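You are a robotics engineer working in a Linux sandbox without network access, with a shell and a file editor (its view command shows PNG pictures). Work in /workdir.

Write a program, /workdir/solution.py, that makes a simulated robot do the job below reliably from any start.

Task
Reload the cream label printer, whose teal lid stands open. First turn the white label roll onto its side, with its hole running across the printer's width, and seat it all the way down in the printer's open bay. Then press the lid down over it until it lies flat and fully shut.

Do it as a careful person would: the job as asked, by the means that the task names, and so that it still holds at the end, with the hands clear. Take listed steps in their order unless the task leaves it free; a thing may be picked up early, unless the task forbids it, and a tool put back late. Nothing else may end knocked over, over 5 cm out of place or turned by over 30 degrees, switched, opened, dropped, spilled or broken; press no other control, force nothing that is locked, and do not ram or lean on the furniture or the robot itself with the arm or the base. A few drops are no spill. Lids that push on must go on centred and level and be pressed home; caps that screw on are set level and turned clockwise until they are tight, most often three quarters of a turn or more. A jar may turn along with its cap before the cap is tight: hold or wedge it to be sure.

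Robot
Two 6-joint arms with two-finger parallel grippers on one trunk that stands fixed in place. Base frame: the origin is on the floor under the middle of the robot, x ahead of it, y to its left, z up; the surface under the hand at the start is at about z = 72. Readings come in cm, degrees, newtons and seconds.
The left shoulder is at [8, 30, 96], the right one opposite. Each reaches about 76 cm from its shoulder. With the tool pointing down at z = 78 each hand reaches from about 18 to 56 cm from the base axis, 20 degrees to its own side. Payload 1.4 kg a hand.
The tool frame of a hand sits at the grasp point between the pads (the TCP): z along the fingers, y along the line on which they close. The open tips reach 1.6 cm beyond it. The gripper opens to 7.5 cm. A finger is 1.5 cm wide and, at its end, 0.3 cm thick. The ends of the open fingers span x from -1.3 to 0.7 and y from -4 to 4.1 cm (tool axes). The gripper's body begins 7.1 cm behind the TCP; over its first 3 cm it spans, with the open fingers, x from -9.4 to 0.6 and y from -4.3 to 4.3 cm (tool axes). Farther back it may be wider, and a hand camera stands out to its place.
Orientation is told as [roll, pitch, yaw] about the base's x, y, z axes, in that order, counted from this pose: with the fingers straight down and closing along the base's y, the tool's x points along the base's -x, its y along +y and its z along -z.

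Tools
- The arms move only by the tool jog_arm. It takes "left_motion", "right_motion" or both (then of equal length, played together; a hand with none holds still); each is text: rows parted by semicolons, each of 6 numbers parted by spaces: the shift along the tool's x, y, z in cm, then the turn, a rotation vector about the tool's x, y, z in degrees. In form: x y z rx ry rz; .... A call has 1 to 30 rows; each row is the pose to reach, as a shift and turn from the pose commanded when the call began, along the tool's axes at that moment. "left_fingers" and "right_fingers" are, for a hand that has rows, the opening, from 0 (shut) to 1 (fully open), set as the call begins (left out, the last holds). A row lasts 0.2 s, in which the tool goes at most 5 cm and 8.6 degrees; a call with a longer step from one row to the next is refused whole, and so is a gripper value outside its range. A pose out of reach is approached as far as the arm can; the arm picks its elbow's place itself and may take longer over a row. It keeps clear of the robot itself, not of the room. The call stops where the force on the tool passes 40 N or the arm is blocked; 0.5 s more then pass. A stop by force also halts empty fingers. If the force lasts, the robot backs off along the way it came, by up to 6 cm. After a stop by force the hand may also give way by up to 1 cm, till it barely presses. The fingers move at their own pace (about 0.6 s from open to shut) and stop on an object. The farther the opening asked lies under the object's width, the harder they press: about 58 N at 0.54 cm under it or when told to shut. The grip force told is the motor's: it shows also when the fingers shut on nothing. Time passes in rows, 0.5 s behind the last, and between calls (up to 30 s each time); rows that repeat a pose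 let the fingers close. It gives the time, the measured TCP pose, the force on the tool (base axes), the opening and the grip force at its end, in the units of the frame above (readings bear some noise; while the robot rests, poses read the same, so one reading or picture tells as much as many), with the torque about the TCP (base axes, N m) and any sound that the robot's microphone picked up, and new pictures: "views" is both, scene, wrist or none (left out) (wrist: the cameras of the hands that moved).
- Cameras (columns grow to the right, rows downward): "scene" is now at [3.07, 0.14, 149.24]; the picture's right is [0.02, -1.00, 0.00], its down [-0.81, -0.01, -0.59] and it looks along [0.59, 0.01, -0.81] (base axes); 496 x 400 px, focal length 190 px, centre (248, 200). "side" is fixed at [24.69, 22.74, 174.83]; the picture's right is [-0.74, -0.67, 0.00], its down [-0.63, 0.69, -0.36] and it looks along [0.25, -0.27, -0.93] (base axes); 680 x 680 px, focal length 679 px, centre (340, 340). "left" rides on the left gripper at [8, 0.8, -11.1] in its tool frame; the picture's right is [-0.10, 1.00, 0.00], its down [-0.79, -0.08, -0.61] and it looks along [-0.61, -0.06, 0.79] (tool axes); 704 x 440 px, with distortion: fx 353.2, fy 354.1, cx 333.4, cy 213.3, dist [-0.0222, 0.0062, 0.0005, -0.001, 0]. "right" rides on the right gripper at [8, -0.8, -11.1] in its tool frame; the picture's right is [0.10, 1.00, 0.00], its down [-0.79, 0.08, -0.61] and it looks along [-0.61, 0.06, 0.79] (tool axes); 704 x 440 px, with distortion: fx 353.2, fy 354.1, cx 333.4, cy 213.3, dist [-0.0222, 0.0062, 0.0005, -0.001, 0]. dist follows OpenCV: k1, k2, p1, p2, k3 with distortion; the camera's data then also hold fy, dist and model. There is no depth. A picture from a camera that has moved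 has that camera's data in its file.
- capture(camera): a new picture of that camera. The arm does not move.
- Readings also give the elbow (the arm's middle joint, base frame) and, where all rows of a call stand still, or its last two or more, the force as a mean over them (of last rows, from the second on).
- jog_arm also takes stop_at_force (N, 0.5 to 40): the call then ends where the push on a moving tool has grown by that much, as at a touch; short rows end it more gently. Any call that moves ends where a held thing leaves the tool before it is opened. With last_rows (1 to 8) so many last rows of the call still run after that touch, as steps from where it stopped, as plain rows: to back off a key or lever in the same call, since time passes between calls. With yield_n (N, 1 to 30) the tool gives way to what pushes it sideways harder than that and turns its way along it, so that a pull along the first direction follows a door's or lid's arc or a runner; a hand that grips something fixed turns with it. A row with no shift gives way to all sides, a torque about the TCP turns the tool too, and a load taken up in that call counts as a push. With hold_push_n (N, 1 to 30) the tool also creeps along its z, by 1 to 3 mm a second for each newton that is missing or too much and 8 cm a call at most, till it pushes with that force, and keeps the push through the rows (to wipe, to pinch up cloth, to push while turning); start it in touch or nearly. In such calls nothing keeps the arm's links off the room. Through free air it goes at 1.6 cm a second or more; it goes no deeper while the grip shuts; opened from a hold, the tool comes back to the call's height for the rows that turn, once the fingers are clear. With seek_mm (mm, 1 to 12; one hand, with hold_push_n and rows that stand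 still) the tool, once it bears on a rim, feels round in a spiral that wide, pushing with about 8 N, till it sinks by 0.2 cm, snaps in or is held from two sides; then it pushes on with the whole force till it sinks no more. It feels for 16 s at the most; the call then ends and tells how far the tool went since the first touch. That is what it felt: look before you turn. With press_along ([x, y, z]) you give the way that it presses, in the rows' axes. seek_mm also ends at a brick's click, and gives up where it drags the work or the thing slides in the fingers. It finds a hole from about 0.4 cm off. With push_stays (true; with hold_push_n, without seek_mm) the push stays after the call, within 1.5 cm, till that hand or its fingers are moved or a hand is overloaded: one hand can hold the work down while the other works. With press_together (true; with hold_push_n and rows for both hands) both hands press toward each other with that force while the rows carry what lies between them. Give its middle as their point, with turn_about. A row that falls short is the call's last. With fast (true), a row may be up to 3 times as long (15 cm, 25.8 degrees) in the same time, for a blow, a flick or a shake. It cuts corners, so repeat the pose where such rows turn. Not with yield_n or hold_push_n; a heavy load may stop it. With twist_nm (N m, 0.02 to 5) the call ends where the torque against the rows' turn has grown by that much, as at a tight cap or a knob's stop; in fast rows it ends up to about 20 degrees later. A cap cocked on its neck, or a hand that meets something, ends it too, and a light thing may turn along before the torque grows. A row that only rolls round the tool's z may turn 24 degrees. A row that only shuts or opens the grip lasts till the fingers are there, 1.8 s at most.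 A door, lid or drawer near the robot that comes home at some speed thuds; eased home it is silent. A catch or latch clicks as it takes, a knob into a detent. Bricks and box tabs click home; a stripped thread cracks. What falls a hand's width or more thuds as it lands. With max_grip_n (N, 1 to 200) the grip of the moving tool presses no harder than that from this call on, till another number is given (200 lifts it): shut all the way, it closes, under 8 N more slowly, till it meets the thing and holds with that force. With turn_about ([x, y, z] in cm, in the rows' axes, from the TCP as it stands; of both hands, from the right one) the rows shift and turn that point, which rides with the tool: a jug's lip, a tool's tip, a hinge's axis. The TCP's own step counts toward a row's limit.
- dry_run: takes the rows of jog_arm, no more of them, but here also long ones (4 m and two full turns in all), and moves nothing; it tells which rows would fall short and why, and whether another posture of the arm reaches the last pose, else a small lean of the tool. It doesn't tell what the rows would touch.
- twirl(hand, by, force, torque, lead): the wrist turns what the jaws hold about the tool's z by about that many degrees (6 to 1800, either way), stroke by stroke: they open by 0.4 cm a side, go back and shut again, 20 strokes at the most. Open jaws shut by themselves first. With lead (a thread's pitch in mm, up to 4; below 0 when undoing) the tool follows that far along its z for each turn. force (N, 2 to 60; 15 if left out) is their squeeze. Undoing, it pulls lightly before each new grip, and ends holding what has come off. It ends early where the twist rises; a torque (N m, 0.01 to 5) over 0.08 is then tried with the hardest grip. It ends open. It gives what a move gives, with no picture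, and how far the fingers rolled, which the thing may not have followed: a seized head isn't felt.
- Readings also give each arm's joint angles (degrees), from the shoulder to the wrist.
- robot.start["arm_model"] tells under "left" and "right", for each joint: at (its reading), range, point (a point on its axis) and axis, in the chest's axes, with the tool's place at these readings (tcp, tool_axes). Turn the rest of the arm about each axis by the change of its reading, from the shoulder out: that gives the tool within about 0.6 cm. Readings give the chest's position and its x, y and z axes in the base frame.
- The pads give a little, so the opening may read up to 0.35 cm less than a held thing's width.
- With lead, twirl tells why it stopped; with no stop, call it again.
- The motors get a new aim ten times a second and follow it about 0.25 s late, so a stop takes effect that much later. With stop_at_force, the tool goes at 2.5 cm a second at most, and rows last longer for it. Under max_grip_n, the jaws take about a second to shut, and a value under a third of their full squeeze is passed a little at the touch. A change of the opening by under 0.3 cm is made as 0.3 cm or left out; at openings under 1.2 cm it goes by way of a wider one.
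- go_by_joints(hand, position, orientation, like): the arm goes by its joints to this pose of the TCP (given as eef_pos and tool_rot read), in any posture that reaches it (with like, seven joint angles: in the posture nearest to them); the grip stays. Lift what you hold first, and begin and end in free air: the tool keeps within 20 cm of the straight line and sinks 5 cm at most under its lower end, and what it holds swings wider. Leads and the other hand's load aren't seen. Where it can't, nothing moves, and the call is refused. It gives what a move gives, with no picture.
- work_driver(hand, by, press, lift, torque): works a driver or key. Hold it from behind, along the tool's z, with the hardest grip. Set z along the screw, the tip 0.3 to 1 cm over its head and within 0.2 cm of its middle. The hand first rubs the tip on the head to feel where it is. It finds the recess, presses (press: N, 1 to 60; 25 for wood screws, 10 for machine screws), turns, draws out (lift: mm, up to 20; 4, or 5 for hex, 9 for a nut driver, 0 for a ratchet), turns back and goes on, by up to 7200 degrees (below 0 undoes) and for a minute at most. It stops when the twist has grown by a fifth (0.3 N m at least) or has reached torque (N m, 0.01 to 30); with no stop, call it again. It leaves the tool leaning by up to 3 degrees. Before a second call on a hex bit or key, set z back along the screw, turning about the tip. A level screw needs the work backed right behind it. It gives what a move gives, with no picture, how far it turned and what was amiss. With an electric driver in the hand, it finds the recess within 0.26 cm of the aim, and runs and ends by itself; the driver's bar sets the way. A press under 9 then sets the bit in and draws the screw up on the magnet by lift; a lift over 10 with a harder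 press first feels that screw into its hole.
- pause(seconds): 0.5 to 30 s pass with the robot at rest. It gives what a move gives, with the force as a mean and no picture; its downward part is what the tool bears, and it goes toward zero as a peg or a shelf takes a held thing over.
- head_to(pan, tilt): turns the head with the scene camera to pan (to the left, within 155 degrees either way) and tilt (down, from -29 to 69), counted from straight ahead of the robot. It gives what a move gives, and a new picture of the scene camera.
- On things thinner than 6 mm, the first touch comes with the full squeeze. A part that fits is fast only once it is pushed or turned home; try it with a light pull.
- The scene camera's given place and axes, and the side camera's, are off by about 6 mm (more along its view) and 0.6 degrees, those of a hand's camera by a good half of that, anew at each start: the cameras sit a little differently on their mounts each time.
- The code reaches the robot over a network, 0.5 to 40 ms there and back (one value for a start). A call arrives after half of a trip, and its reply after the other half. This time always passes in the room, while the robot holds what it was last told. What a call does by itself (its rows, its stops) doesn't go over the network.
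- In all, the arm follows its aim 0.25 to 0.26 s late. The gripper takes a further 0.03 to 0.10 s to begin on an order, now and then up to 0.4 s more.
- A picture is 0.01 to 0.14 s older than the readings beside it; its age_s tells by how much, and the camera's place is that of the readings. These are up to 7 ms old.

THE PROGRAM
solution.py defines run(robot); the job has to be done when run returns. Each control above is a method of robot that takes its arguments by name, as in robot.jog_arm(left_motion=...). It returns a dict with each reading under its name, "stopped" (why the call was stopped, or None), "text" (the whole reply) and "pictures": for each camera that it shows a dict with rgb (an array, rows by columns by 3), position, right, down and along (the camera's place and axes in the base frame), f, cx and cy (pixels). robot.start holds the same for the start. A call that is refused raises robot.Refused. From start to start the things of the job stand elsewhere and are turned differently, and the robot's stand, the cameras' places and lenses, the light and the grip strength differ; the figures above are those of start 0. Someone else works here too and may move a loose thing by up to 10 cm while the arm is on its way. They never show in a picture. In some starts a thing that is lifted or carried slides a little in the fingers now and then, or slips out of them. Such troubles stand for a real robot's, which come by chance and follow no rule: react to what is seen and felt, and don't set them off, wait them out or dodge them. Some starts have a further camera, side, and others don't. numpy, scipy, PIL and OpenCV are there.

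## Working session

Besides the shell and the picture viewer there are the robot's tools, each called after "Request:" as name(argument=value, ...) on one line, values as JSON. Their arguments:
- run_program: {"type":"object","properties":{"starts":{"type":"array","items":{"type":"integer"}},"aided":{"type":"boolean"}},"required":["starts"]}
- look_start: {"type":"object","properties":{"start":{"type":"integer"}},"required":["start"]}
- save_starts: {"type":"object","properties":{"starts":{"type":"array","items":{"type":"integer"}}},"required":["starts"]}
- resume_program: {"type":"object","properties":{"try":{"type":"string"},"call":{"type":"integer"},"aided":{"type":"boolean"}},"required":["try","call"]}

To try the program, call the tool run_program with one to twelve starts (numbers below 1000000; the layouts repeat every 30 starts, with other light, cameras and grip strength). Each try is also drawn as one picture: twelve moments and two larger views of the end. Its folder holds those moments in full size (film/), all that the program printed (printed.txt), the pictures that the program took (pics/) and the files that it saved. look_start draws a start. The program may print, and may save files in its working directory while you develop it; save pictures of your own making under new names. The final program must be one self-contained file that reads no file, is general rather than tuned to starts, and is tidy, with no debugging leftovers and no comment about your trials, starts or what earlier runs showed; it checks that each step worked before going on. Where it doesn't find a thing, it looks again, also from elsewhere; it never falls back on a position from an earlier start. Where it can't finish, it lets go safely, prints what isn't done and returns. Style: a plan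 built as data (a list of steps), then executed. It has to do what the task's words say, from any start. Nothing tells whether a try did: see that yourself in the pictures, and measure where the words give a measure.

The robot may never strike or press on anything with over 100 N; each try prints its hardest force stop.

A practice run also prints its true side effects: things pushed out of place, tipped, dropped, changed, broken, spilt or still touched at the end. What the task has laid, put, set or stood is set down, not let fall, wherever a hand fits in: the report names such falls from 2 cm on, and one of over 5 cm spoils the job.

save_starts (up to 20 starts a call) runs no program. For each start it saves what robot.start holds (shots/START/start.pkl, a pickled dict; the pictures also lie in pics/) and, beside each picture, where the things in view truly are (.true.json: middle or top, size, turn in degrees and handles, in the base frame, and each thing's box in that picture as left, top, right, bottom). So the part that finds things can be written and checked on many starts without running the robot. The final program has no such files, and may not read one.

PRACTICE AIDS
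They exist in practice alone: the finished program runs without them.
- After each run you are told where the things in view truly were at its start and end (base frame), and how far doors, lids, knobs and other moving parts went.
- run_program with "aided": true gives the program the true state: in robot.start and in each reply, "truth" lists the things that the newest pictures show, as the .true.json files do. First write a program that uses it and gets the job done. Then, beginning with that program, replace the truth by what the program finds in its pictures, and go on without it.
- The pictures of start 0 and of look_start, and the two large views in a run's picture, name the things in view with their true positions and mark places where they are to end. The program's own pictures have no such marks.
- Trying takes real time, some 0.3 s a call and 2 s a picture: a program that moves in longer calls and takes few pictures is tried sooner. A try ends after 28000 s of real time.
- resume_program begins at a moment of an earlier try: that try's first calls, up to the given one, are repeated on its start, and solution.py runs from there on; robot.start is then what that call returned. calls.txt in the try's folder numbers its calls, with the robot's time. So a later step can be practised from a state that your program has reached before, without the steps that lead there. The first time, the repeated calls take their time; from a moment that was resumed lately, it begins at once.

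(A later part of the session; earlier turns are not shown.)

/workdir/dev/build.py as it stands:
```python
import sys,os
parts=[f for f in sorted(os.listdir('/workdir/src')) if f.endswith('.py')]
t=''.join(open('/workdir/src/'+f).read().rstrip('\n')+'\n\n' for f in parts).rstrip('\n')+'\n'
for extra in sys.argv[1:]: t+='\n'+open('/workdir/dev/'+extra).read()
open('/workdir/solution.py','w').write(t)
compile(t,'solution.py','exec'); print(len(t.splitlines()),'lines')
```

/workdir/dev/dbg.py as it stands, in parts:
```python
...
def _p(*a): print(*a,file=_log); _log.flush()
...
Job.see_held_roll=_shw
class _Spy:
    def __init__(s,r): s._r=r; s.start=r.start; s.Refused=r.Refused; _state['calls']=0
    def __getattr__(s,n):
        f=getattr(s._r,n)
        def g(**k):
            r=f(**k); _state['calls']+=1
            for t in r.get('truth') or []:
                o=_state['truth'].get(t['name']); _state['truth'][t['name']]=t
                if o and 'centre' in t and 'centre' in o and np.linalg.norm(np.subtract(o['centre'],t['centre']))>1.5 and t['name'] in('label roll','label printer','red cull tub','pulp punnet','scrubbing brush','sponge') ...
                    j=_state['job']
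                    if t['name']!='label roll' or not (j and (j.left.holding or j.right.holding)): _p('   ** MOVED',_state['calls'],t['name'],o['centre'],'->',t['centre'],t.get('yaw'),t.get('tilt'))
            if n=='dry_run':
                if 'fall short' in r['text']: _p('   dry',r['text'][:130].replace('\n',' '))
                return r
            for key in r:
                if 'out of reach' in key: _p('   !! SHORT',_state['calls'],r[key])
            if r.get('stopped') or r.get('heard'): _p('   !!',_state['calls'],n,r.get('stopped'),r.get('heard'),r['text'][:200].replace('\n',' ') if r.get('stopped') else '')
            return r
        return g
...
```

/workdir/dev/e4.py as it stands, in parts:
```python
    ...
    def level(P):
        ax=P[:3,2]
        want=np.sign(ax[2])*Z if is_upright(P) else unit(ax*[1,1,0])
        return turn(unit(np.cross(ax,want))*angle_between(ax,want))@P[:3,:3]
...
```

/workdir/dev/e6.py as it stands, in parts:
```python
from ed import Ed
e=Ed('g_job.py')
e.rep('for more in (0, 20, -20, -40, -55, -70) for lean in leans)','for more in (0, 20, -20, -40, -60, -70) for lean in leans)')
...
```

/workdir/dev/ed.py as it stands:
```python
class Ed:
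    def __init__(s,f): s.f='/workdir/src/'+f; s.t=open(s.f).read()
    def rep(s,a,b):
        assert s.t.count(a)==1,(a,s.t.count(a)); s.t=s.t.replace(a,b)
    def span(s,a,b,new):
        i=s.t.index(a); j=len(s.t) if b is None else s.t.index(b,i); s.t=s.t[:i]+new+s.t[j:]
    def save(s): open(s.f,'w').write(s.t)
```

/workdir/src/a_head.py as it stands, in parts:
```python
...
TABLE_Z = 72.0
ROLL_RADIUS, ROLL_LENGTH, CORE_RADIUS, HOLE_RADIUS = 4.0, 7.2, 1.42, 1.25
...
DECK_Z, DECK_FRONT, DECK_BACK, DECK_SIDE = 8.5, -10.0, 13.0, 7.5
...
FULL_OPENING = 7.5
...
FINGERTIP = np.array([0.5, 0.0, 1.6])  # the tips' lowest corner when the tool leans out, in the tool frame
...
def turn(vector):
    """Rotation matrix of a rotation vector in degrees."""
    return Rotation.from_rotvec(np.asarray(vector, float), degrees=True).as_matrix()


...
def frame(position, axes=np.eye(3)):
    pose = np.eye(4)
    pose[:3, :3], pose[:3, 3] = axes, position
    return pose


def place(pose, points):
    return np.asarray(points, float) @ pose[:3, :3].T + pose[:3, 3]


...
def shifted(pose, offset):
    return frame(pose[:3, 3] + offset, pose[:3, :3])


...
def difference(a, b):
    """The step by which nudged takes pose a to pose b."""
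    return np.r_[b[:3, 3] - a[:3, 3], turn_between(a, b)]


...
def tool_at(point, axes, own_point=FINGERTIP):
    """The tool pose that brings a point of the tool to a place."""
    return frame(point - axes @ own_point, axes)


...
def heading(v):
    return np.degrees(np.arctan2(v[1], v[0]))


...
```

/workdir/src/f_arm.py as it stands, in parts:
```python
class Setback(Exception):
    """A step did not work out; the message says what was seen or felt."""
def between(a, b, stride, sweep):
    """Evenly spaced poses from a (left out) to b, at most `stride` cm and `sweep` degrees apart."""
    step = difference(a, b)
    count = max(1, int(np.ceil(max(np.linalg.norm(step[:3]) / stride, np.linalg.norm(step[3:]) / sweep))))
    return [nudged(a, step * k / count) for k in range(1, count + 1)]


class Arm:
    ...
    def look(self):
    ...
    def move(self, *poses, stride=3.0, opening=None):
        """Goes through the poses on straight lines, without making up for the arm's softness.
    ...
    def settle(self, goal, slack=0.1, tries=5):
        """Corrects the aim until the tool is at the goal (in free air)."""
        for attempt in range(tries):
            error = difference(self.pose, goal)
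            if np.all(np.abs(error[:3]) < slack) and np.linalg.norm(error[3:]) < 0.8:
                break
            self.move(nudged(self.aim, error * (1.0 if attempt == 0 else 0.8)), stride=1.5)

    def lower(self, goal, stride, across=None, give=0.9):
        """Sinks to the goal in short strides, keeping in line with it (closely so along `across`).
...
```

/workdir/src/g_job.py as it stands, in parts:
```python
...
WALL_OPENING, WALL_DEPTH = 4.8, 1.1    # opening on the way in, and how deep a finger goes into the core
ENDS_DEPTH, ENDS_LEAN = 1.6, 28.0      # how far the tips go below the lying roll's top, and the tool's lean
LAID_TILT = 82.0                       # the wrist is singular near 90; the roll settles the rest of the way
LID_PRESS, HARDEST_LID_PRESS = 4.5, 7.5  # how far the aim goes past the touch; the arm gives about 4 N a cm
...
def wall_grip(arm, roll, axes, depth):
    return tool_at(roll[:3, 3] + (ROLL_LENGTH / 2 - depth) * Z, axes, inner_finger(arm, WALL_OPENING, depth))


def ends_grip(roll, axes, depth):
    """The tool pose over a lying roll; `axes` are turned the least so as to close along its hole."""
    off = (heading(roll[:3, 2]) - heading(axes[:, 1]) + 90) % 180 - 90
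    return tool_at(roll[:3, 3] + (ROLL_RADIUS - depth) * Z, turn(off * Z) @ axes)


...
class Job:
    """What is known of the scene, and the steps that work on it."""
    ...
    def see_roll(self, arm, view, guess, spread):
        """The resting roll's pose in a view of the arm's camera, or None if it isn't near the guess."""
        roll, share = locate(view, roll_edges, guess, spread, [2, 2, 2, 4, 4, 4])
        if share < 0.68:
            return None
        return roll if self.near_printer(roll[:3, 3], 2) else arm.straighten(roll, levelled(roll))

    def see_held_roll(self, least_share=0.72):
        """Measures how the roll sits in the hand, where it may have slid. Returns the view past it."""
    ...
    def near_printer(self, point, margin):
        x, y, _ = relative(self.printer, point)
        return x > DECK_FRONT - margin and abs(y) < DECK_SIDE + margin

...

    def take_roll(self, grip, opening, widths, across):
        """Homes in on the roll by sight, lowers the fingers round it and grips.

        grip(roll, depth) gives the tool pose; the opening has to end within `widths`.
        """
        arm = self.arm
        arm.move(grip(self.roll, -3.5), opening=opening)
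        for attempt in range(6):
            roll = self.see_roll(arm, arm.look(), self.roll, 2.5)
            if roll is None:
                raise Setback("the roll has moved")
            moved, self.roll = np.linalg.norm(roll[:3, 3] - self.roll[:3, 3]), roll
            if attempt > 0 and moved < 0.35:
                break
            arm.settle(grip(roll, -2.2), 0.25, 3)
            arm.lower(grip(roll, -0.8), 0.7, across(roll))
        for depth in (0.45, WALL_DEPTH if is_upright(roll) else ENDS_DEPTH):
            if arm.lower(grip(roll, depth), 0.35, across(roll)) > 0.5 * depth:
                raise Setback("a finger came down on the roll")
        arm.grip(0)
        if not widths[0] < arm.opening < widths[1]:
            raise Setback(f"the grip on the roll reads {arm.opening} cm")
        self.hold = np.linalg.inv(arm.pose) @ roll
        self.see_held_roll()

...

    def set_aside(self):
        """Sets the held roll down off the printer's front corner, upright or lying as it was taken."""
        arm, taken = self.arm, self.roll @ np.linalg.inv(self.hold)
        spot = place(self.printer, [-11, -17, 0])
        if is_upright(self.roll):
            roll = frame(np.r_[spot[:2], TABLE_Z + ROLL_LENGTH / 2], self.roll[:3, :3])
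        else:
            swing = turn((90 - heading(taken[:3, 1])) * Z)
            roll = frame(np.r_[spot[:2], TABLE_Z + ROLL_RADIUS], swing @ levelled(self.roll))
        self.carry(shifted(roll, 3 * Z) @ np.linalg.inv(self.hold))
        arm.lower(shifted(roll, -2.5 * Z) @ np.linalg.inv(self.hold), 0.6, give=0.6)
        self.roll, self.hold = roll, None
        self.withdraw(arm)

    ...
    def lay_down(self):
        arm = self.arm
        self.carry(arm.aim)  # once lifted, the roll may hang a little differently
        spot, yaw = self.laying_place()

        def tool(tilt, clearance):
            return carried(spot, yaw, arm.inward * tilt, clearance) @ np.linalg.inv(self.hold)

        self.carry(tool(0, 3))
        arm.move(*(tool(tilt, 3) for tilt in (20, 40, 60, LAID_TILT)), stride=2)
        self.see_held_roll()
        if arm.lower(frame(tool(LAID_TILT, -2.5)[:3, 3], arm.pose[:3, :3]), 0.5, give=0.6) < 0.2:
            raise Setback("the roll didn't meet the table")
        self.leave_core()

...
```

```bash
cd /workdir && awk '/== check that the roll lies/,/== lower the roll/' runs/022_start1186/trace.txt | grep -v dry | cut -c1-170 | head -40; grep -E 'spot|grip for' runs/022_start1248/trace.txt
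```

```text
== check that the roll lies on its side call 48 t 46.9
   grip for [ 28.4  -11.91  76.  ] -87.05116639898804 ('left', array([ -0., -18.,   3.]))
   locate #13 roll_edges share 0.99 at [ 24.63 -13.65  76.97] moved [-3.78 -1.74  0.97 -1.83 -0.09  7.24] true None None None
   w 7.5 4.75 twist [-4.24  2.96 -0.12] [ 3.5  -6.31 -0.04]
== take the roll by its ends call 51 t 49.6
   locate #14 roll_edges share 1.00 at [ 24.76 -13.22  77.  ] moved [0.2  0.05 0.08 0.05 0.01 0.34] true None None None
   lower left -0.00 calls 6 err [ 0.06 -0.05  0.   -0.18  0.01  0.03] lag [ 0.08  0.06 -0.26]
   locate #15 roll_edges share 1.00 at [ 24.68 -13.15  76.91] moved [-0.08  0.08 -0.09  0.08  0.02 -0.24] true None None None
   lower left 0.43 calls 7 err [-0.06  0.48 -0.43  1.14  0.55  0.3 ] lag [ 0.01  0.54 -1.45]
   SETBACK a finger came down on the roll call 68
   w 7.49 4.75 twist [-4.12  2.95 -0.17] [ 3.5  -6.31 -0.04]
== find the roll call 69 t 65.7
   grip for [ 24.69 -13.16  76.91] -79.7063007358699 ('left', array([ 0.,  2., 10.]))
   locate #16 roll_edges share 0.89 at [ 24.77 -13.24  76.73] moved [ 0.08 -0.08 -0.17 -0.99 -0.17 -1.34] true None None None
   w 7.5 4.75 twist [-5.12  2.93 -0.17] [ 3.5  -6.31 -0.04]
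== find the bay call 73 t 68.3
   locate #17 printer_edges share 0.91 at [40.79  6.71 72.52] moved [-0.08  0.62 -0.27  2.56  0.14 -0.65] true None None None
   locate #18 printer_edges share 0.96 at [40.8   6.06 72.8 ] moved [-0.03  0.12  0.27 -0.14 -0.01  0.77] true None None None
   w 7.5 4.75 twist [-2.55  2.77 -0.71] [ 3.5  -6.31 -0.04]
== check that the roll lies on its side call 77 t 73.2
   grip for [ 24.73 -12.99  76.74] -81.0467821670287 ('left', array([0., 2., 9.]))
   locate #19 roll_edges share 0.84 at [ 24.7  -13.63  76.67] moved [-0.03 -0.64 -0.06 -2.8  -0.43  0.01] true None None None
   w 7.5 4.75 twist [-5.38  2.79 -0.72] [ 3.5  -6.31 -0.04]
== take the roll by its ends call 80 t 76.1
   locate #20 roll_edges share 0.82 at [ 24.96 -12.93  76.86] moved [ 0.37 -0.02  0.2   0.76  0.12  0.37] true None None None
   lower left -0.10 calls 6 err [-0.04 -0.05  0.1  -0.03  0.09 -0.16] lag [ 0.08  0.04 -0.23]
   locate #21 roll_edges share 0.86 at [ 25.05 -13.06  76.84] moved [ 0.07 -0.   -0.02  0.02  0.01  0.11] true None None None
   lower left 0.02 calls 7 err [ 0.01 -0.01 -0.02 -0.01  0.09 -0.05] lag [ 0.05  0.11 -0.48]
   lower left -0.26 calls 8 err [ 0.06 -0.12  0.26 -0.18 -0.14 -0.05] lag [ 0.12  0.1  -0.1 ]
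   locate #22 roll_edges share 0.90 at [ 25.1  -12.93  76.84] moved [ 0.05  0.13 -0.   -0.25  0.02 -0.11] true None None None
   w 7.18 4.75 twist [-4.59  2.78 -0.71] [ 3.5  -6.31 -0.04]
== lower the roll into the bay call 108 t 100.3
   grip for [27.5 -8.  75.6] up ('right', array([ 0.,  0., 61.]))
   spot [-11. -20.   0.] 6
   grip for [ 30.53 -13.25  76.  ] -78.93037624906118 ('left', array([  0., -18.,  11.]))
```

```bash
cd /workdir && awk '$1>=62 && $1<=84' runs/022_start1310/jog.txt | cut -c1-200; echo; awk '$1>=58 && $1<=69' runs/022_start1186/jog.txt | cut -c1-200; ls runs/022_start1310 runs/022_start1310/film
```

```text
62 left 2 [32.59 -6.17 83.36] lag [-0.12  0.14 -0.63  0.38  0.63  0.27] F [0.0, 0.0, 2.1] w 7.5
63 left 2 [32.57 -6.12 83.03] lag [-0.11  0.14 -0.77  0.58  0.76  0.21] F [-0.7, 0.2, 1.5] w 7.5
64 left 2 [32.44 -5.92 82.47] lag [ 0.02 -0.04 -0.35  0.06  0.31 -0.09] F [-1.2, 1.3, 1.1] w 7.5
66 left 2 [32.49 -5.95 82.47] lag [ 0.08 -0.14 -0.35 -0.11  0.12 -0.17] F [-2.6, 1.7, 0.9] w 7.5
67 left 2 [32.66 -6.22 82.55] lag [-0.02  0.02 -0.43  0.32  0.3   0.07] F [0.9, -1.0, -0.5] w 7.5
68 left 2 [32.64 -6.23 82.54] lag [-0.05  0.12 -0.42  0.56  0.36  0.21] F [-0.5, 0.5, 0.7] w 7.5
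69 left 2 [32.54 -6.   82.43] lag [ 0.01 -0.02 -0.31  0.26  0.23  0.16] F [0.9, -1.0, -0.3] w 7.5
70 left 2 [32.39 -5.95 82.13] lag [ 0.19 -0.15 -0.36 -0.23 -0.04  0.18] F [-0.5, 2.4, 1.6] w 7.5
71 left 2 [32.53 -6.23 82.19] lag [ 0.19  0.03 -0.42  0.1  -0.05  0.18] F [2.0, -2.2, 0.0] w 7.5
72 left 2 [32.64 -6.16 82.17] lag [ 0.12  0.05 -0.4   0.21 -0.13 -0.02] F [-0.3, -0.1, 0.8] w 7.5
73 left 2 [32.82 -6.29 82.07] lag [-0.1   0.22 -0.65  0.59  0.29 -0.01] F [-0.8, -1.2, 2.5] w 7.5
74 left 2 [32.79 -6.31 82.06] lag [-0.23  0.37 -0.64  0.9   0.66 -0.05] F [-0.5, -0.5, 1.5] w 7.5
75 left 2 [32.81 -6.25 82.04] lag [-0.39  0.45 -0.62  1.2   0.9  -0.09] F [-2.5, 3.1, 1.1] w 7.48
76 left 2 [32.78 -6.29 82.07] lag [-0.52  0.6  -0.65  1.5   1.27 -0.12] F [1.2, -2.9, 2.6] w 7.5
77 left 2 [32.72 -6.32 82.08] lag [-0.59  0.76 -0.66  1.8   1.61 -0.06] F [1.8, -3.2, 1.7] w 7.48
78 left 2 [32.73 -6.26 82.05] lag [-0.69  0.85 -0.98  2.1   1.76 -0.03] F [-0.8, -0.2, 2.2] w 7.48
79 left 2 [32.69 -6.29 82.05] lag [-0.75  0.99 -0.98  2.4   1.96  0.  ] F [1.1, -3.7, 2.6] w 7.48
80 left 2 [32.67 -6.28 82.05] lag [-0.81  1.11 -0.98  2.61  2.16 -0.01] F [0.7, -0.9, 2.9] w 7.48
81 left 2 [32.58 -6.19 82.06] lag [-0.77  1.15 -0.99  2.59  2.17  0.04] F [1.9, -5.2, 1.6] w 7.48
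82 left 2 [32.61 -6.15 82.04] lag [-0.8   1.17 -0.97  2.64  2.23  0.08] F [-0.3, -0.6, 2.0] w 7.48
83 left 2 [32.67 -6.26 82.06] lag [-0.87  1.31 -1.34  2.96  2.49  0.06] F [0.8, -2.8, 4.8] w 7.48
84 left 5 [30.32 -4.51 85.5 ] lag [ 0.06 -0.29  0.86 -0.85 -0.31  0.15] F [0.3, 0.8, -2.2] w 7.5

58 left 2 [ 24.79 -13.17  84.32] lag [ 0.07  0.   -0.41  0.34  0.04  0.26] F [-1.9, 5.7, -0.6] w 7.5
59 left 2 [ 24.84 -13.36  83.85] lag [-0.01  0.15 -0.64  0.46  0.12  0.14] F [-0.2, 0.5, 1.5] w 7.5
60 left 2 [ 24.68 -13.18  83.47] lag [ 0.08  0.06 -0.26  0.25  0.11  0.22] F [2.3, -4.8, 0.1] w 7.5
62 left 2 [ 24.74 -13.28  83.4 ] lag [ 0.02  0.17 -0.54  0.55  0.19  0.02] F [0.9, -1.8, 1.1] w 7.5
63 left 2 [ 24.74 -13.21  83.33] lag [-0.03  0.19 -0.47  0.58  0.13 -0.23] F [0.3, -2.0, 1.0] w 7.5
64 left 2 [ 24.62 -13.12  82.9 ] lag [ 0.03  0.13 -0.39  0.63  0.2  -0.17] F [0.7, -1.0, 1.3] w 7.5
65 left 2 [ 24.71 -13.09  82.63] lag [-0.02  0.07 -0.47  0.62  0.12 -0.33] F [-3.4, 9.5, 0.7] w 7.5
66 left 2 [ 24.59 -13.15  82.63] lag [ 0.07  0.08 -0.82  0.54  0.07 -0.28] F [-1.1, 4.6, 1.6] w 7.5
67 left 2 [ 24.63 -13.13  82.61] lag [ 0.08  0.05 -1.15  0.49  0.02 -0.28] F [-1.4, 2.9, 3.4] w 7.49
68 left 2 [ 24.73 -13.64  82.56] lag [ 0.01  0.54 -1.45  1.65  0.59  0.02] F [1.3, -3.6, 4.7] w 7.49
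69 left 5 [ 23.75 -12.94  86.19] lag [ 0.05 -0.26  0.77 -0.81 -0.55  0.32] F [1.4, -0.4, -0.8] w 7.5
runs/022_start1310:
calls.txt
film
film.png
fit000.jpg
fit001.jpg
fit002.jpg
fit003.jpg
fit004.jpg
fit005.jpg
fit006.jpg
fit007.jpg
fit008.jpg
fit009.jpg
fit010.jpg
fit011.jpg
fit012.jpg
fit013.jpg
fit014.jpg
fit015.jpg
fit016.jpg
fit017.jpg
fit018.jpg
fit019.jpg
fit020.jpg
fit021.jpg
fit022.jpg
fit023.jpg
fit024.jpg
fit025.jpg
fit026.jpg
fit027.jpg
fit028.jpg
fit029.jpg
fit030.jpg
fit031.jpg
fit032.jpg
fit033.jpg
fit034.jpg
fit035.jpg
fit036.jpg
fit037.jpg
fit038.jpg
jog.txt
pics
printed.txt
solution.py
trace.txt

runs/022_start1310/film:
00_0s.png
01_7s.png
02_31s.png
03_47s.png
04_66s.png
05_83s.png
06_105s.png
07_124s.png
08_147s.png
09_173s.png
10_204s.png
11_236s.png
```

View /workdir/runs/022_start1310/film.png

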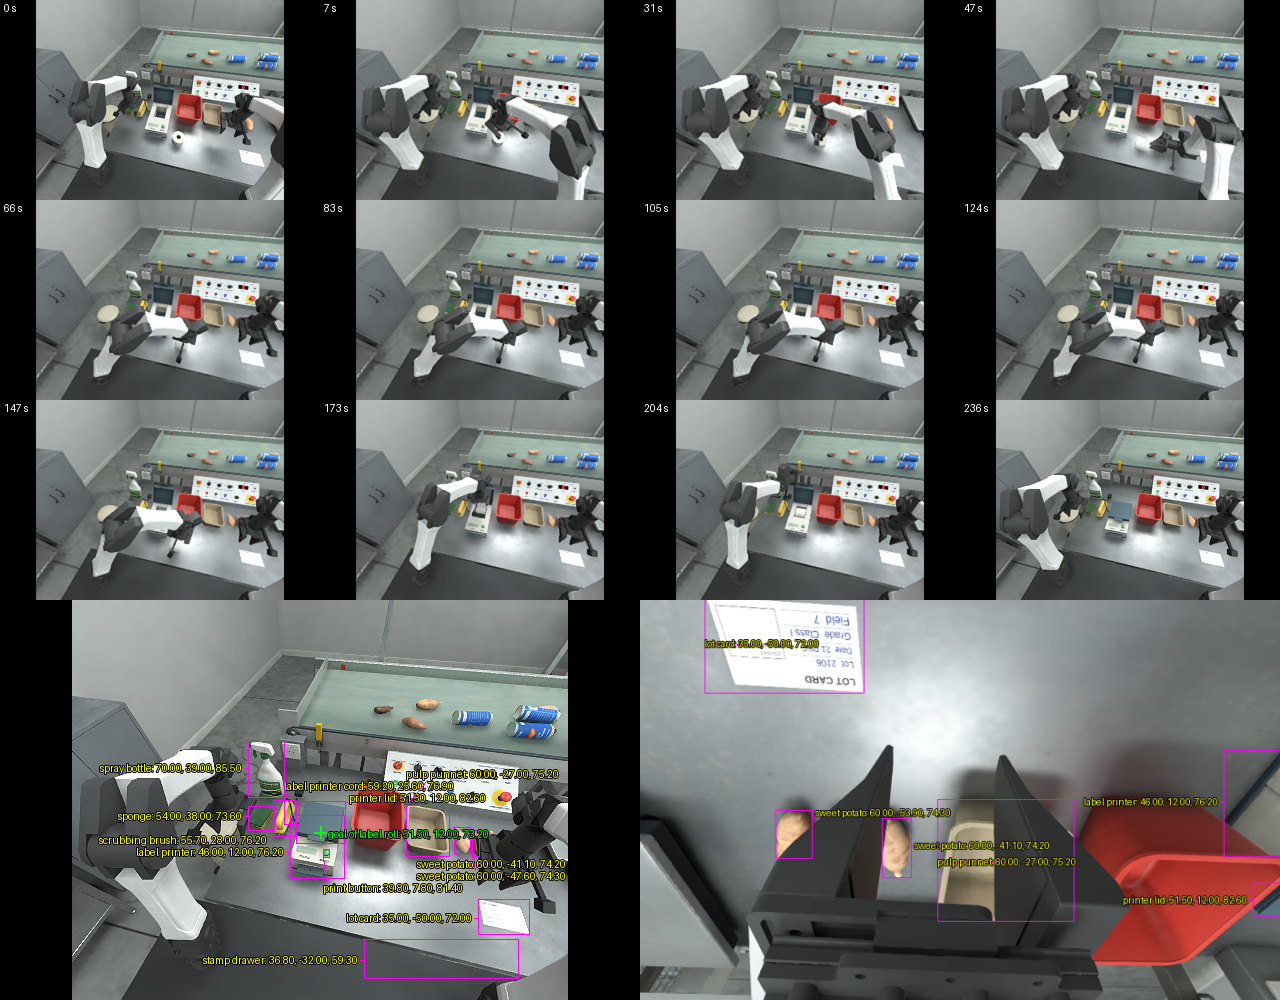

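```bash
cd /workdir && awk '/== lay the roll/,/== check that the roll lies/' runs/022_start1186/trace.txt | grep -v dry | cut -c1-170; awk '$1>=30 && $1<=48' runs/022_start1186/jog.txt | cut -c1-160; for d in runs/022_start*; do echo -n "$(basename $d) "; awk '/== check that the roll lies/{f=1} f&&/locate/{print; exit}' $d/trace.txt | cut -c1-120; done
```

```text
== lay the roll on its side call 23 t 19.3
   locate #4 roll_edges share 0.94 at [ 31.   -23.36  77.81] moved [-0.17 -0.08 -0.04 -0.71  2.49  0.01] true None None None
   locate #5 roll_edges share 0.94 at [ 31.01 -23.36  77.81] moved [ 0.   -0.   -0.   -0.01  0.    0.  ] true None None None
   spot [-11. -20.   0.] 0
   locate #6 roll_edges share 0.92 at [ 27.94 -12.38  78.09] moved [-0.32 -0.11 -0.23 -0.8   2.79 -0.03] true None None None
   ** slid 31 [ 0.33 -0.1   0.22  0.8   2.79 -0.08]
   locate #7 roll_edges share 0.92 at [ 27.88 -12.24  78.43] moved [-0.03  0.01  0.    0.13  0.08  0.3 ] true None None None
   lower left 4.08 calls 3 err [-0.18 -0.   -4.08 -0.72 -1.64  1.08] lag [ 0.19  0.26 -0.08]
   locate #8 roll_edges share 0.94 at [ 28.44 -11.85  77.37] moved [-0.15  0.14 -0.59  9.49  0.44  0.96] true None None None
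   locate #9 roll_edges share 0.92 at [ 28.34 -11.84  77.37] moved [-0.09  0.    0.01  0.14 -0.01  0.29] true None None None
   locate #10 roll_edges share 0.94 at [ 28.4  -11.91  77.28] moved [ 0.06 -0.07 -0.09 -0.01 -0.01 -0.06] true None None None
   w 7.5 4.75 twist [0. 0. 0.] [ 3.5  -6.31 -0.04]
== find the bay call 44 t 42.3
   locate #11 printer_edges share 0.94 at [41.51  4.54 73.05] moved [ 2.05 -3.55  1.05 -2.58 -2.72 -2.56] true None None None
   locate #12 printer_edges share 0.96 at [40.84  6.15 72.79] moved [ 0.1   0.22  0.43 -0.07  0.07  1.3 ] true None None None
   w 7.5 4.75 twist [-2.53  2.7  -0.72] [ 3.5  -6.31 -0.04]
== check that the roll lies on its side call 48 t 46.9
30 right 8 [27.96 -9.82 82.53] lag [ 0.23  0.32  0.29  0.29 -0.21  0.13] F [-3.1, -2.9, -1.7] w 2.94
32 right 17 [ 27.76 -16.24  81.64] lag [ 0.53  0.21  0.9   2.02  2.01 -2.56] F [-1.0, 1.3, -1.7] w 2.94
34 right 2 [ 28.16 -16.16  81.26] lag [ 0.51  0.28  0.78  1.91  2.4  -2.25] F [-0.7, 0.5, -0.3] w 2.94
35 right 2 [ 28.43 -16.06  81.13] lag [ 0.33  0.27  0.41  1.27  1.15 -1.58] F [-1.2, -1.3, 0.8] w 2.94
36 right 2 [ 28.48 -16.03  81.12] lag [ 0.19  0.26 -0.08  0.75 -0.15 -0.73] F [-1.3, -0.4, 1.9] w 2.94
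37 right 4 [ 28.45 -15.95  80.74] lag [ 0.22  0.18  0.3   0.86 -0.55 -0.24] F [0.8, -1.2, -1.5] w 4.75
39 right 3 [ 28.46 -15.94  80.55] lag [-0.04  0.16 -0.08  0.83  0.35 -0.13] F [0.1, -0.6, 1.2] w 4.75
41 right 3 [ 28.09 -15.93  80.24] lag [-0.05  0.13 -0.16  0.75 -0.05 -0.13] F [0.3, -0.7, 2.0] w 4.75
43 right 6 [ 28.33 -18.68  80.2 ] lag [-0.14 -0.11 -0.14  0.03  0.62  0.06] F [-1.2, 2.2, 0.8] w 4.75
44 right 16 [ 33.91 -36.1   93.01] lag [ 0.09  0.1  -0.01 -0.19  0.31 -0.13] F [-3.8, 0.2, -1.2] w 4.75
45 left 12 [29.39  8.2  91.72] lag [ 0.18 -0.13 -0.05  0.1  -0.4   0.25] F [-0.6, 1.9, 0.5] w 7.5
47 left 4 [37.3   5.69 90.48] lag [ 0.13  0.23 -0.47  0.71 -0.08  0.14] F [-1.9, 0.5, 0.5] w 7.5
022_start1000    locate #13 roll_edges share 0.95 at [ 33.21 -10.14  76.99] moved [-0.3  -2.69  0.99 -2.06  0.12 -4.71] true None None
022_start1031    locate #13 roll_edges share 1.00 at [24.77 -9.81 76.64] moved [-3.2  -1.45  0.64 -0.    0.    5.18] true None None No
022_start1062    locate #13 roll_edges share 0.92 at [32.95 -2.5  76.22] moved [-0.73 -0.71  0.22 -0.36  0.01 -0.32] true None None No
022_start1093    locate #12 roll_edges share 0.98 at [33.37 -6.56 76.42] moved [ 0.19 -1.32  0.42 -0.55  0.01 -2.28] true None None No
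022_start1124    locate #12 roll_edges share 0.94 at [32.7  -2.93 76.31] moved [-0.82 -0.19  0.31 -0.61 -0.03  0.62] true None None No
022_start1155    locate #12 roll_edges share 0.97 at [37.42 -3.8  76.86] moved [-0.33 -1.26  0.86 -1.93  0.06 -1.23] true None None No
022_start1186    locate #13 roll_edges share 0.99 at [ 24.63 -13.65  76.97] moved [-3.78 -1.74  0.97 -1.83 -0.09  7.24] true None None
022_start1217    locate #12 roll_edges share 0.99 at [ 29.96 -13.48  76.74] moved [-1.34 -0.83  0.74 -0.94 -0.08  3.09] true None None
022_start1248    locate #13 roll_edges share 0.99 at [ 30.87 -14.7   76.41] moved [ 0.34 -1.45  0.41 -1.09 -0.2  -2.61] true None None
022_start1279    locate #12 roll_edges share 0.97 at [41.85  0.7  76.54] moved [ 1.34  0.94  0.54 -0.07  0.   -2.09] true None None No
022_start1310    locate #12 roll_edges share 0.97 at [32.75 -6.46 76.55] moved [-1.12 -1.22  0.55 -0.85  0.13  2.7 ] true None None No
022_start86    locate #13 roll_edges share 0.98 at [27.17 -3.9  76.58] moved [-1.71 -1.17  0.58 -0.86 -0.04  1.06] true None None No
```

```bash
cd /workdir && cat > dev/e7.py <<'E'
from ed import Ed
e=Ed('g_job.py')
e.span('    def take_roll(self','    def set_aside','''    def home_in(self, grip, opening):
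        """Brings the fingers just over the roll, by sight; grip(roll, depth) gives the tool pose."""
        arm = self.arm
        arm.move(grip(self.roll, -3.5), opening=opening)
        for attempt in range(6):
            roll = self.see_roll(arm, arm.look(), self.roll, 2.5)
            if roll is None:
                raise Setback("the roll has moved")
            moved, self.roll = np.linalg.norm(roll[:3, 3] - self.roll[:3, 3]), roll
            if attempt > 0 and moved < 0.35:
                break
            arm.settle(grip(roll, -2.2), 0.25, 3)
            arm.lower(grip(roll, -0.8), 0.7)

    def straddle(self, level):
        """Gets the fingers past the roll's end faces, which leave them little room, to a tool pose.

        The tilted hand puts one finger down well clear of its face and leans it on the face;
        that leaves all the room to the other finger as the hand comes level.
        """
        arm = self.arm
        tip = FINGERTIP - arm.inward * FULL_OPENING / 2 * Y
        outward = -arm.inward * level[:3, 1]

        def hooked(tilt, aside):
            return tool_at(place(level, tip) + aside * outward, turn(tilt * np.cross(Z, outward)) @ level[:3, :3], tip)

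        arm.move(shifted(arm.aim, 0.5 * Z))
        arm.settle(shifted(hooked(STRADDLE_TILT, 0.5), 1.6 * Z), 0.2, 3)
        if arm.lower(hooked(STRADDLE_TILT, 0.5), 0.5) > 0.35:
            raise Setback("a finger came down on the roll")
        sag = (arm.aim[2, 3] - arm.pose[2, 3]) * Z
        arm.move(*(shifted(hooked(tilt, -0.7), sag) for tilt in (STRADDLE_TILT, 0)), stride=0.25)

    def grasp(self, pose, widths):
        """Sinks to the tool pose, grips and lifts the roll a little; the opening has to be within `widths`."""
        arm = self.arm
        if arm.lower(pose, 0.35) > 0.55:
            raise Setback("a finger came down on the roll")
        arm.grip(0)
        if not widths[0] < arm.opening < widths[1]:
            raise Setback(f"the grip on the roll reads {arm.opening} cm")
        self.hold = np.linalg.inv(arm.pose) @ self.roll
        self.see_held_roll()
        arm.move(shifted(arm.aim, LOW_CARRY * Z), stride=1.5)
        self.see_held_roll()

    def take_by_wall(self):
        def grip(roll, depth):
            return wall_grip(self.arm, roll, self.grip_axes, depth)

        self.roll = frame(self.roll[:3, 3], turn((heading(self.grip_axes[:, 1]) - 90) * Z))
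        self.home_in(grip, WALL_OPENING)
        self.grasp(grip(self.roll, WALL_DEPTH), (2.4, 3.9))

    def take_by_ends(self):
        def grip(roll, depth):
            return ends_grip(roll, self.grip_axes, depth)

        self.home_in(grip, FULL_OPENING)
        self.straddle(grip(self.roll, 0.65))
        self.grasp(grip(self.roll, ENDS_DEPTH), (ROLL_LENGTH - 0.4, ROLL_LENGTH + 0.15))

    def carry(self, goal):
        """Takes the held roll to a tool pose: low, unless the printer is in the way."""
        arm, middle = self.arm, self.hold[:3, 3]
        high = any(self.near_printer(place(pose, middle), 5.5) for pose in [arm.pose, *between(arm.pose, goal, 2, 90)])
        height = (self.printer[2, 3] + DECK_Z + 4.2 if high else TABLE_Z + LOW_CARRY) + ROLL_RADIUS
        for pose in (arm.aim, goal) if high else (goal,):
            arm.move(shifted(pose, max(height - place(pose, middle)[2], 0) * Z), stride=2)
            self.see_held_roll()

''')
e.rep('''        self.carry(arm.aim)  # once lifted, the roll may hang a little differently
''','')
e.rep('''LAID_TILT = 82.0 ''','''STRADDLE_TILT = 9.0                    # puts one fingertip a good cm below the other
LOW_CARRY = 2.6                        # how far a carried roll is kept over the table
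LAID_TILT = 82.0 ''')
e.save()
E
cd dev && python3 e7.py && cd .. && python3 - <<'E'
import re
t=open('dev/dbg.py').read()
if '_str' not in t:
    t=t.replace("class _Spy:","""_str=Job.straddle
def _stw(self,level):
    _str(self,level); _p('   straddle err',difference(self.arm.pose,level),'lag',difference(self.arm.pose,self.arm.aim))
Job.straddle=_stw
class _Spy:""")
    open('dev/dbg.py','w').write(t)
E
python3 dev/build.py dbg.py
```

```text
1307 lines
```

Request:
run_program(starts=[1186,1310,1248], aided=true)

```text
start 1186: the program ran to its end; ended at 140 s after 135 calls; force stops 0; side effects: none; picture: runs/023_start1186/film.png
truly, at the start (base frame, cm): label roll middle [32.1, -22.5, 75.6], turned 33.0 degrees; roll bay top [46.5, 7.0, 73.2], turned -90.0 degrees; printer lid middle [57.5, 7.0, 87.9], turned to 100.0 degrees (shut 0.0, open 100.0); sponge middle [49.0, 33.0, 73.6]; scrubbing brush middle [50.7, 23.0, 76.2], turned 0.0 degrees; label printer cord middle [54.2, 20.6, 76.9]; pulp punnet middle [55.0, -32.0, 75.2], turned -92.0 degrees; red cull tub middle [54.5, -13.0, 78.0], turned -90.0 degrees; sweet potato middle [55.0, -46.1, 74.2], turned 6.0 degrees; label printer middle [41.0, 7.0, 76.2], turned -90.0 degrees; spray bottle middle [65.0, 34.0, 85.5], turned -90.0 degrees; print button middle [34.8, 2.8, 81.4], slid to -0.0 (shut 0.0, open 0.3); sweet potato middle [55.0, -52.6, 74.3], turned 2.0 degrees; label printer plug middle [65.0, 21.0, 74.1], turned -90.0 degrees; lot card middle [30.0, -55.0, 72.0], turned -90.0 degrees; sweet potato middle [55.0, -58.9, 74.3], turned -2.0 degrees
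truly, at the end (base frame, cm): label roll middle [46.7, 7.0, 77.2], turned 0.0 degrees; roll bay top [46.5, 7.0, 73.2], turned -90.0 degrees; printer lid middle [46.5, 7.0, 82.6], turned to -0.0 degrees (shut 0.0, open 100.0); sponge middle [49.0, 33.0, 73.6]; scrubbing brush middle [50.7, 23.0, 76.2], turned 0.0 degrees; lot card middle [30.0, -55.0, 72.0], turned -90.0 degrees; pulp punnet middle [55.0, -32.0, 75.2], turned -92.0 degrees; sweet potato middle [55.0, -46.1, 74.2], turned 6.0 degrees; label printer cord middle [54.2, 20.6, 76.9]; spray bottle trigger middle [65.0, 37.7, 94.5], turned to -0.0 degrees (shut 0.0, open 20.0); sweet potato middle [55.0, -52.6, 74.3], turned 2.0 degrees; spray bottle middle [65.0, 34.0, 85.5], turned -90.0 degrees; label printer middle [41.0, 7.0, 76.2], turned -90.0 degrees; print button middle [34.8, 2.8, 81.4], slid to -0.0 (shut 0.0, open 0.3); red cull tub middle [54.5, -13.0, 78.0], turned -90.0 degrees; sweet potato middle [55.0, -58.9, 74.3], turned -2.0 degrees
truly, parts that move: printer lid turns from 0 (shut) to 100 (open) degrees: 100 at the start, -0 to 100 on the way, -0 at the end; print button slides from 0 (shut) to 3 (open) mm: -0 at the start, -0 to -0 on the way, -0 at the end; stop button slides from 0 (shut) to 3 (open) mm: -0 at the start, -0 to -0 on the way, -0 at the end; label drawer slides from 0 (shut) to 380 (open) mm: 0 at the start, 0 to 0 on the way, 0 at the end; start button slides from 0 (shut) to 3 (open) mm: -0 at the start, -0 to -0 on the way, -0 at the end; spray bottle trigger turns from 0 (shut) to 20 (open) degrees: -0 at the start, -0 to -0 on the way, -0 at the end; jog button slides from 0 (shut) to 3 (open) mm: -0 at the start, -0 to -0 on the way, -0 at the end; count reset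 button slides from 0 (shut) to 3 (open) mm: -0 at the start, -0 to -0 on the way, -0 at the end
The roll is seated and the lid is shut.

start 1310: the program ran to its end; ended at 143 s after 124 calls; force stops 0; side effects: none; picture: runs/023_start1310/film.png
truly, at the start (base frame, cm): label roll middle [35.7, -3.3, 75.6], turned -21.0 degrees; roll bay top [51.5, 12.0, 73.2], turned -90.0 degrees; printer lid middle [62.5, 12.0, 87.9], turned to 100.0 degrees (shut 0.0, open 100.0); scrubbing brush middle [55.7, 28.0, 76.2], turned 0.0 degrees; sponge middle [54.0, 38.0, 73.6]; label printer middle [46.0, 12.0, 76.2], turned -90.0 degrees; label printer cord middle [59.2, 25.6, 76.9]; print button middle [39.8, 7.8, 81.4], slid to -0.0 (shut 0.0, open 0.3); pulp punnet middle [60.0, -27.0, 75.2], turned -92.0 degrees; lot card middle [35.0, -50.0, 72.0], turned -90.0 degrees; sweet potato middle [60.0, -41.1, 74.2], turned 6.0 degrees; stamp drawer middle [36.8, -32.0, 59.3], slid to 0.0 (shut 0.0, open 38.0); sweet potato middle [60.0, -47.6, 74.3], turned 2.0 degrees; spray bottle middle [70.0, 39.0, 85.5], turned -90.0 degrees; red cull tub middle [59.5, -8.0, 78.0], turned -90.0 degrees; label drawer middle [36.8, 14.5, 59.3], slid to 0.0 (shut 0.0, open 38.0)
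truly, at the end (base frame, cm): label roll middle [51.6, 12.4, 77.2], turned 0.0 degrees; roll bay top [51.5, 12.0, 73.2], turned -90.0 degrees; printer lid middle [51.5, 12.0, 82.6], turned to -0.0 degrees (shut 0.0, open 100.0); lot card middle [35.0, -50.0, 72.0], turned -90.0 degrees; sponge middle [54.0, 38.0, 73.6]; scrubbing brush middle [55.7, 28.0, 76.2], turned 0.0 degrees; print button middle [39.8, 7.8, 81.4], slid to -0.0 (shut 0.0, open 0.3); label printer cord middle [59.2, 25.6, 76.9]; sweet potato middle [60.0, -41.1, 74.2], turned 6.0 degrees; label printer middle [46.0, 12.0, 76.2], turned -90.0 degrees; pulp punnet middle [60.0, -27.0, 75.2], turned -92.0 degrees; sweet potato middle [60.0, -47.6, 74.3], turned 2.0 degrees; stamp drawer middle [36.8, -32.0, 59.3], slid to 0.0 (shut 0.0, open 38.0); sweet potato middle [60.0, -53.9, 74.3], turned -2.0 degrees; spray bottle trigger middle [70.0, 42.7, 94.5], turned to -0.0 degrees (shut 0.0, open 20.0); spray bottle middle [70.0, 39.0, 85.5], turned -90.0 degrees
truly, parts that move: printer lid turns from 0 (shut) to 100 (open) degrees: 100 at the start, -0 to 100 on the way, -0 at the end; print button slides from 0 (shut) to 3 (open) mm: -0 at the start, -0 to -0 on the way, -0 at the end; stamp drawer slides from 0 (shut) to 380 (open) mm: 0 at the start, 0 to 0 on the way, 0 at the end; label drawer slides from 0 (shut) to 380 (open) mm: 0 at the start, 0 to 0 on the way, 0 at the end; spray bottle trigger turns from 0 (shut) to 20 (open) degrees: -0 at the start, -0 to -0 on the way, -0 at the end
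Could not lower the roll into the bay: the left arm was stopped (stopped in row 2 (left hand): the held thing left the tool; the commanded pose is now the measured one).
The roll is seated and the lid is shut.

start 1248: the program ran to its end; ended at 182 s after 161 calls; force stops 0; side effects: none; picture: runs/023_start1248/film.png
truly, at the start (base frame, cm): label roll middle [26.7, -7.6, 75.6], turned 160.0 degrees; roll bay top [46.5, 7.0, 73.2], turned -90.0 degrees; printer lid middle [57.5, 7.0, 87.9], turned to 100.0 degrees (shut 0.0, open 100.0); sponge middle [49.0, 33.0, 73.6]; scrubbing brush middle [50.7, 23.0, 76.2], turned 0.0 degrees; label printer cord middle [54.2, 20.6, 76.9]; pulp punnet middle [55.0, -32.0, 75.2], turned -92.0 degrees; red cull tub middle [54.5, -13.0, 78.0], turned -90.0 degrees; sweet potato middle [55.0, -46.1, 74.2], turned 6.0 degrees; label printer middle [41.0, 7.0, 76.2], turned -90.0 degrees; spray bottle middle [65.0, 34.0, 85.5], turned -90.0 degrees; spray bottle trigger middle [65.0, 37.7, 94.5], turned to -0.0 degrees (shut 0.0, open 20.0); print button middle [34.8, 2.8, 81.4], slid to -0.0 (shut 0.0, open 0.3); sweet potato middle [55.0, -52.6, 74.3], turned 2.0 degrees; label printer plug middle [65.0, 21.0, 74.1], turned -90.0 degrees; lot card middle [30.0, -55.0, 72.0], turned -90.0 degrees
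truly, at the end (base frame, cm): label roll middle [31.4, -13.5, 76.0], turned -175.0 degrees; roll bay top [46.5, 7.0, 73.2], turned -90.0 degrees; printer lid middle [57.5, 7.0, 87.9], turned to 100.0 degrees (shut 0.0, open 100.0); sponge middle [49.0, 33.0, 73.6]; print button middle [34.8, 2.8, 81.4], slid to -0.0 (shut 0.0, open 0.3); scrubbing brush middle [50.7, 23.0, 76.2], turned 0.0 degrees; label printer cord middle [54.2, 20.6, 76.9]; spray bottle trigger middle [65.0, 37.7, 94.5], turned to -0.0 degrees (shut 0.0, open 20.0); spray bottle middle [65.0, 34.0, 85.5], turned -90.0 degrees; label printer middle [41.0, 7.0, 76.2], turned -90.0 degrees; red cull tub middle [54.5, -13.0, 78.0], turned -90.0 degrees; label printer plug middle [65.0, 21.0, 74.1], turned -90.0 degrees; pulp punnet middle [55.0, -32.0, 75.2], turned -92.0 degrees
truly, parts that move: printer lid turns from 0 (shut) to 100 (open) degrees: 100 at the start, 100 to 100 on the way, 100 at the end; spray bottle trigger turns from 0 (shut) to 20 (open) degrees: -0 at the start, -0 to -0 on the way, -0 at the end; print button slides from 0 (shut) to 3 (open) mm: -0 at the start, -0 to -0 on the way, -0 at the end; label drawer slides from 0 (shut) to 380 (open) mm: 0 at the start, 0 to 0 on the way, 0 at the end; start button slides from 0 (shut) to 3 (open) mm: -0 at the start, -0 to -0 on the way, -0 at the end; jog button slides from 0 (shut) to 3 (open) mm: -0 at the start, -0 to -0 on the way, -0 at the end; count reset button slides from 0 (shut) to 3 (open) mm: -0 at the start, -0 to -0 on the way, -0 at the end; stop button slides from 0 (shut) to 3 (open) mm: -0 at the start, -0 to -0 on the way, -0 at the end
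Could not take the roll by its ends: a finger came down on the roll.
Could not check that the roll lies on its side: the roll doesn't lie within the left hand's reach.
Could not check that the roll lies on its side: the roll doesn't lie within the left hand's reach.
Could not check that the roll lies on its side: the roll doesn't lie within the left hand's reach.
Could not check that the roll lies on its side: the roll doesn't lie within the left hand's reach.
Could not check that the roll lies on its side: the roll doesn't lie within the left hand's reach.
Could not check that the roll lies on its side: the roll doesn't lie within the left hand's reach.
Not done: check that the roll lies on its side; take the roll by its ends; lower the roll into the bay; check that the roll is seated; swing the lid down; press the lid shut; check that the lid lies flat; take the hands away.
```

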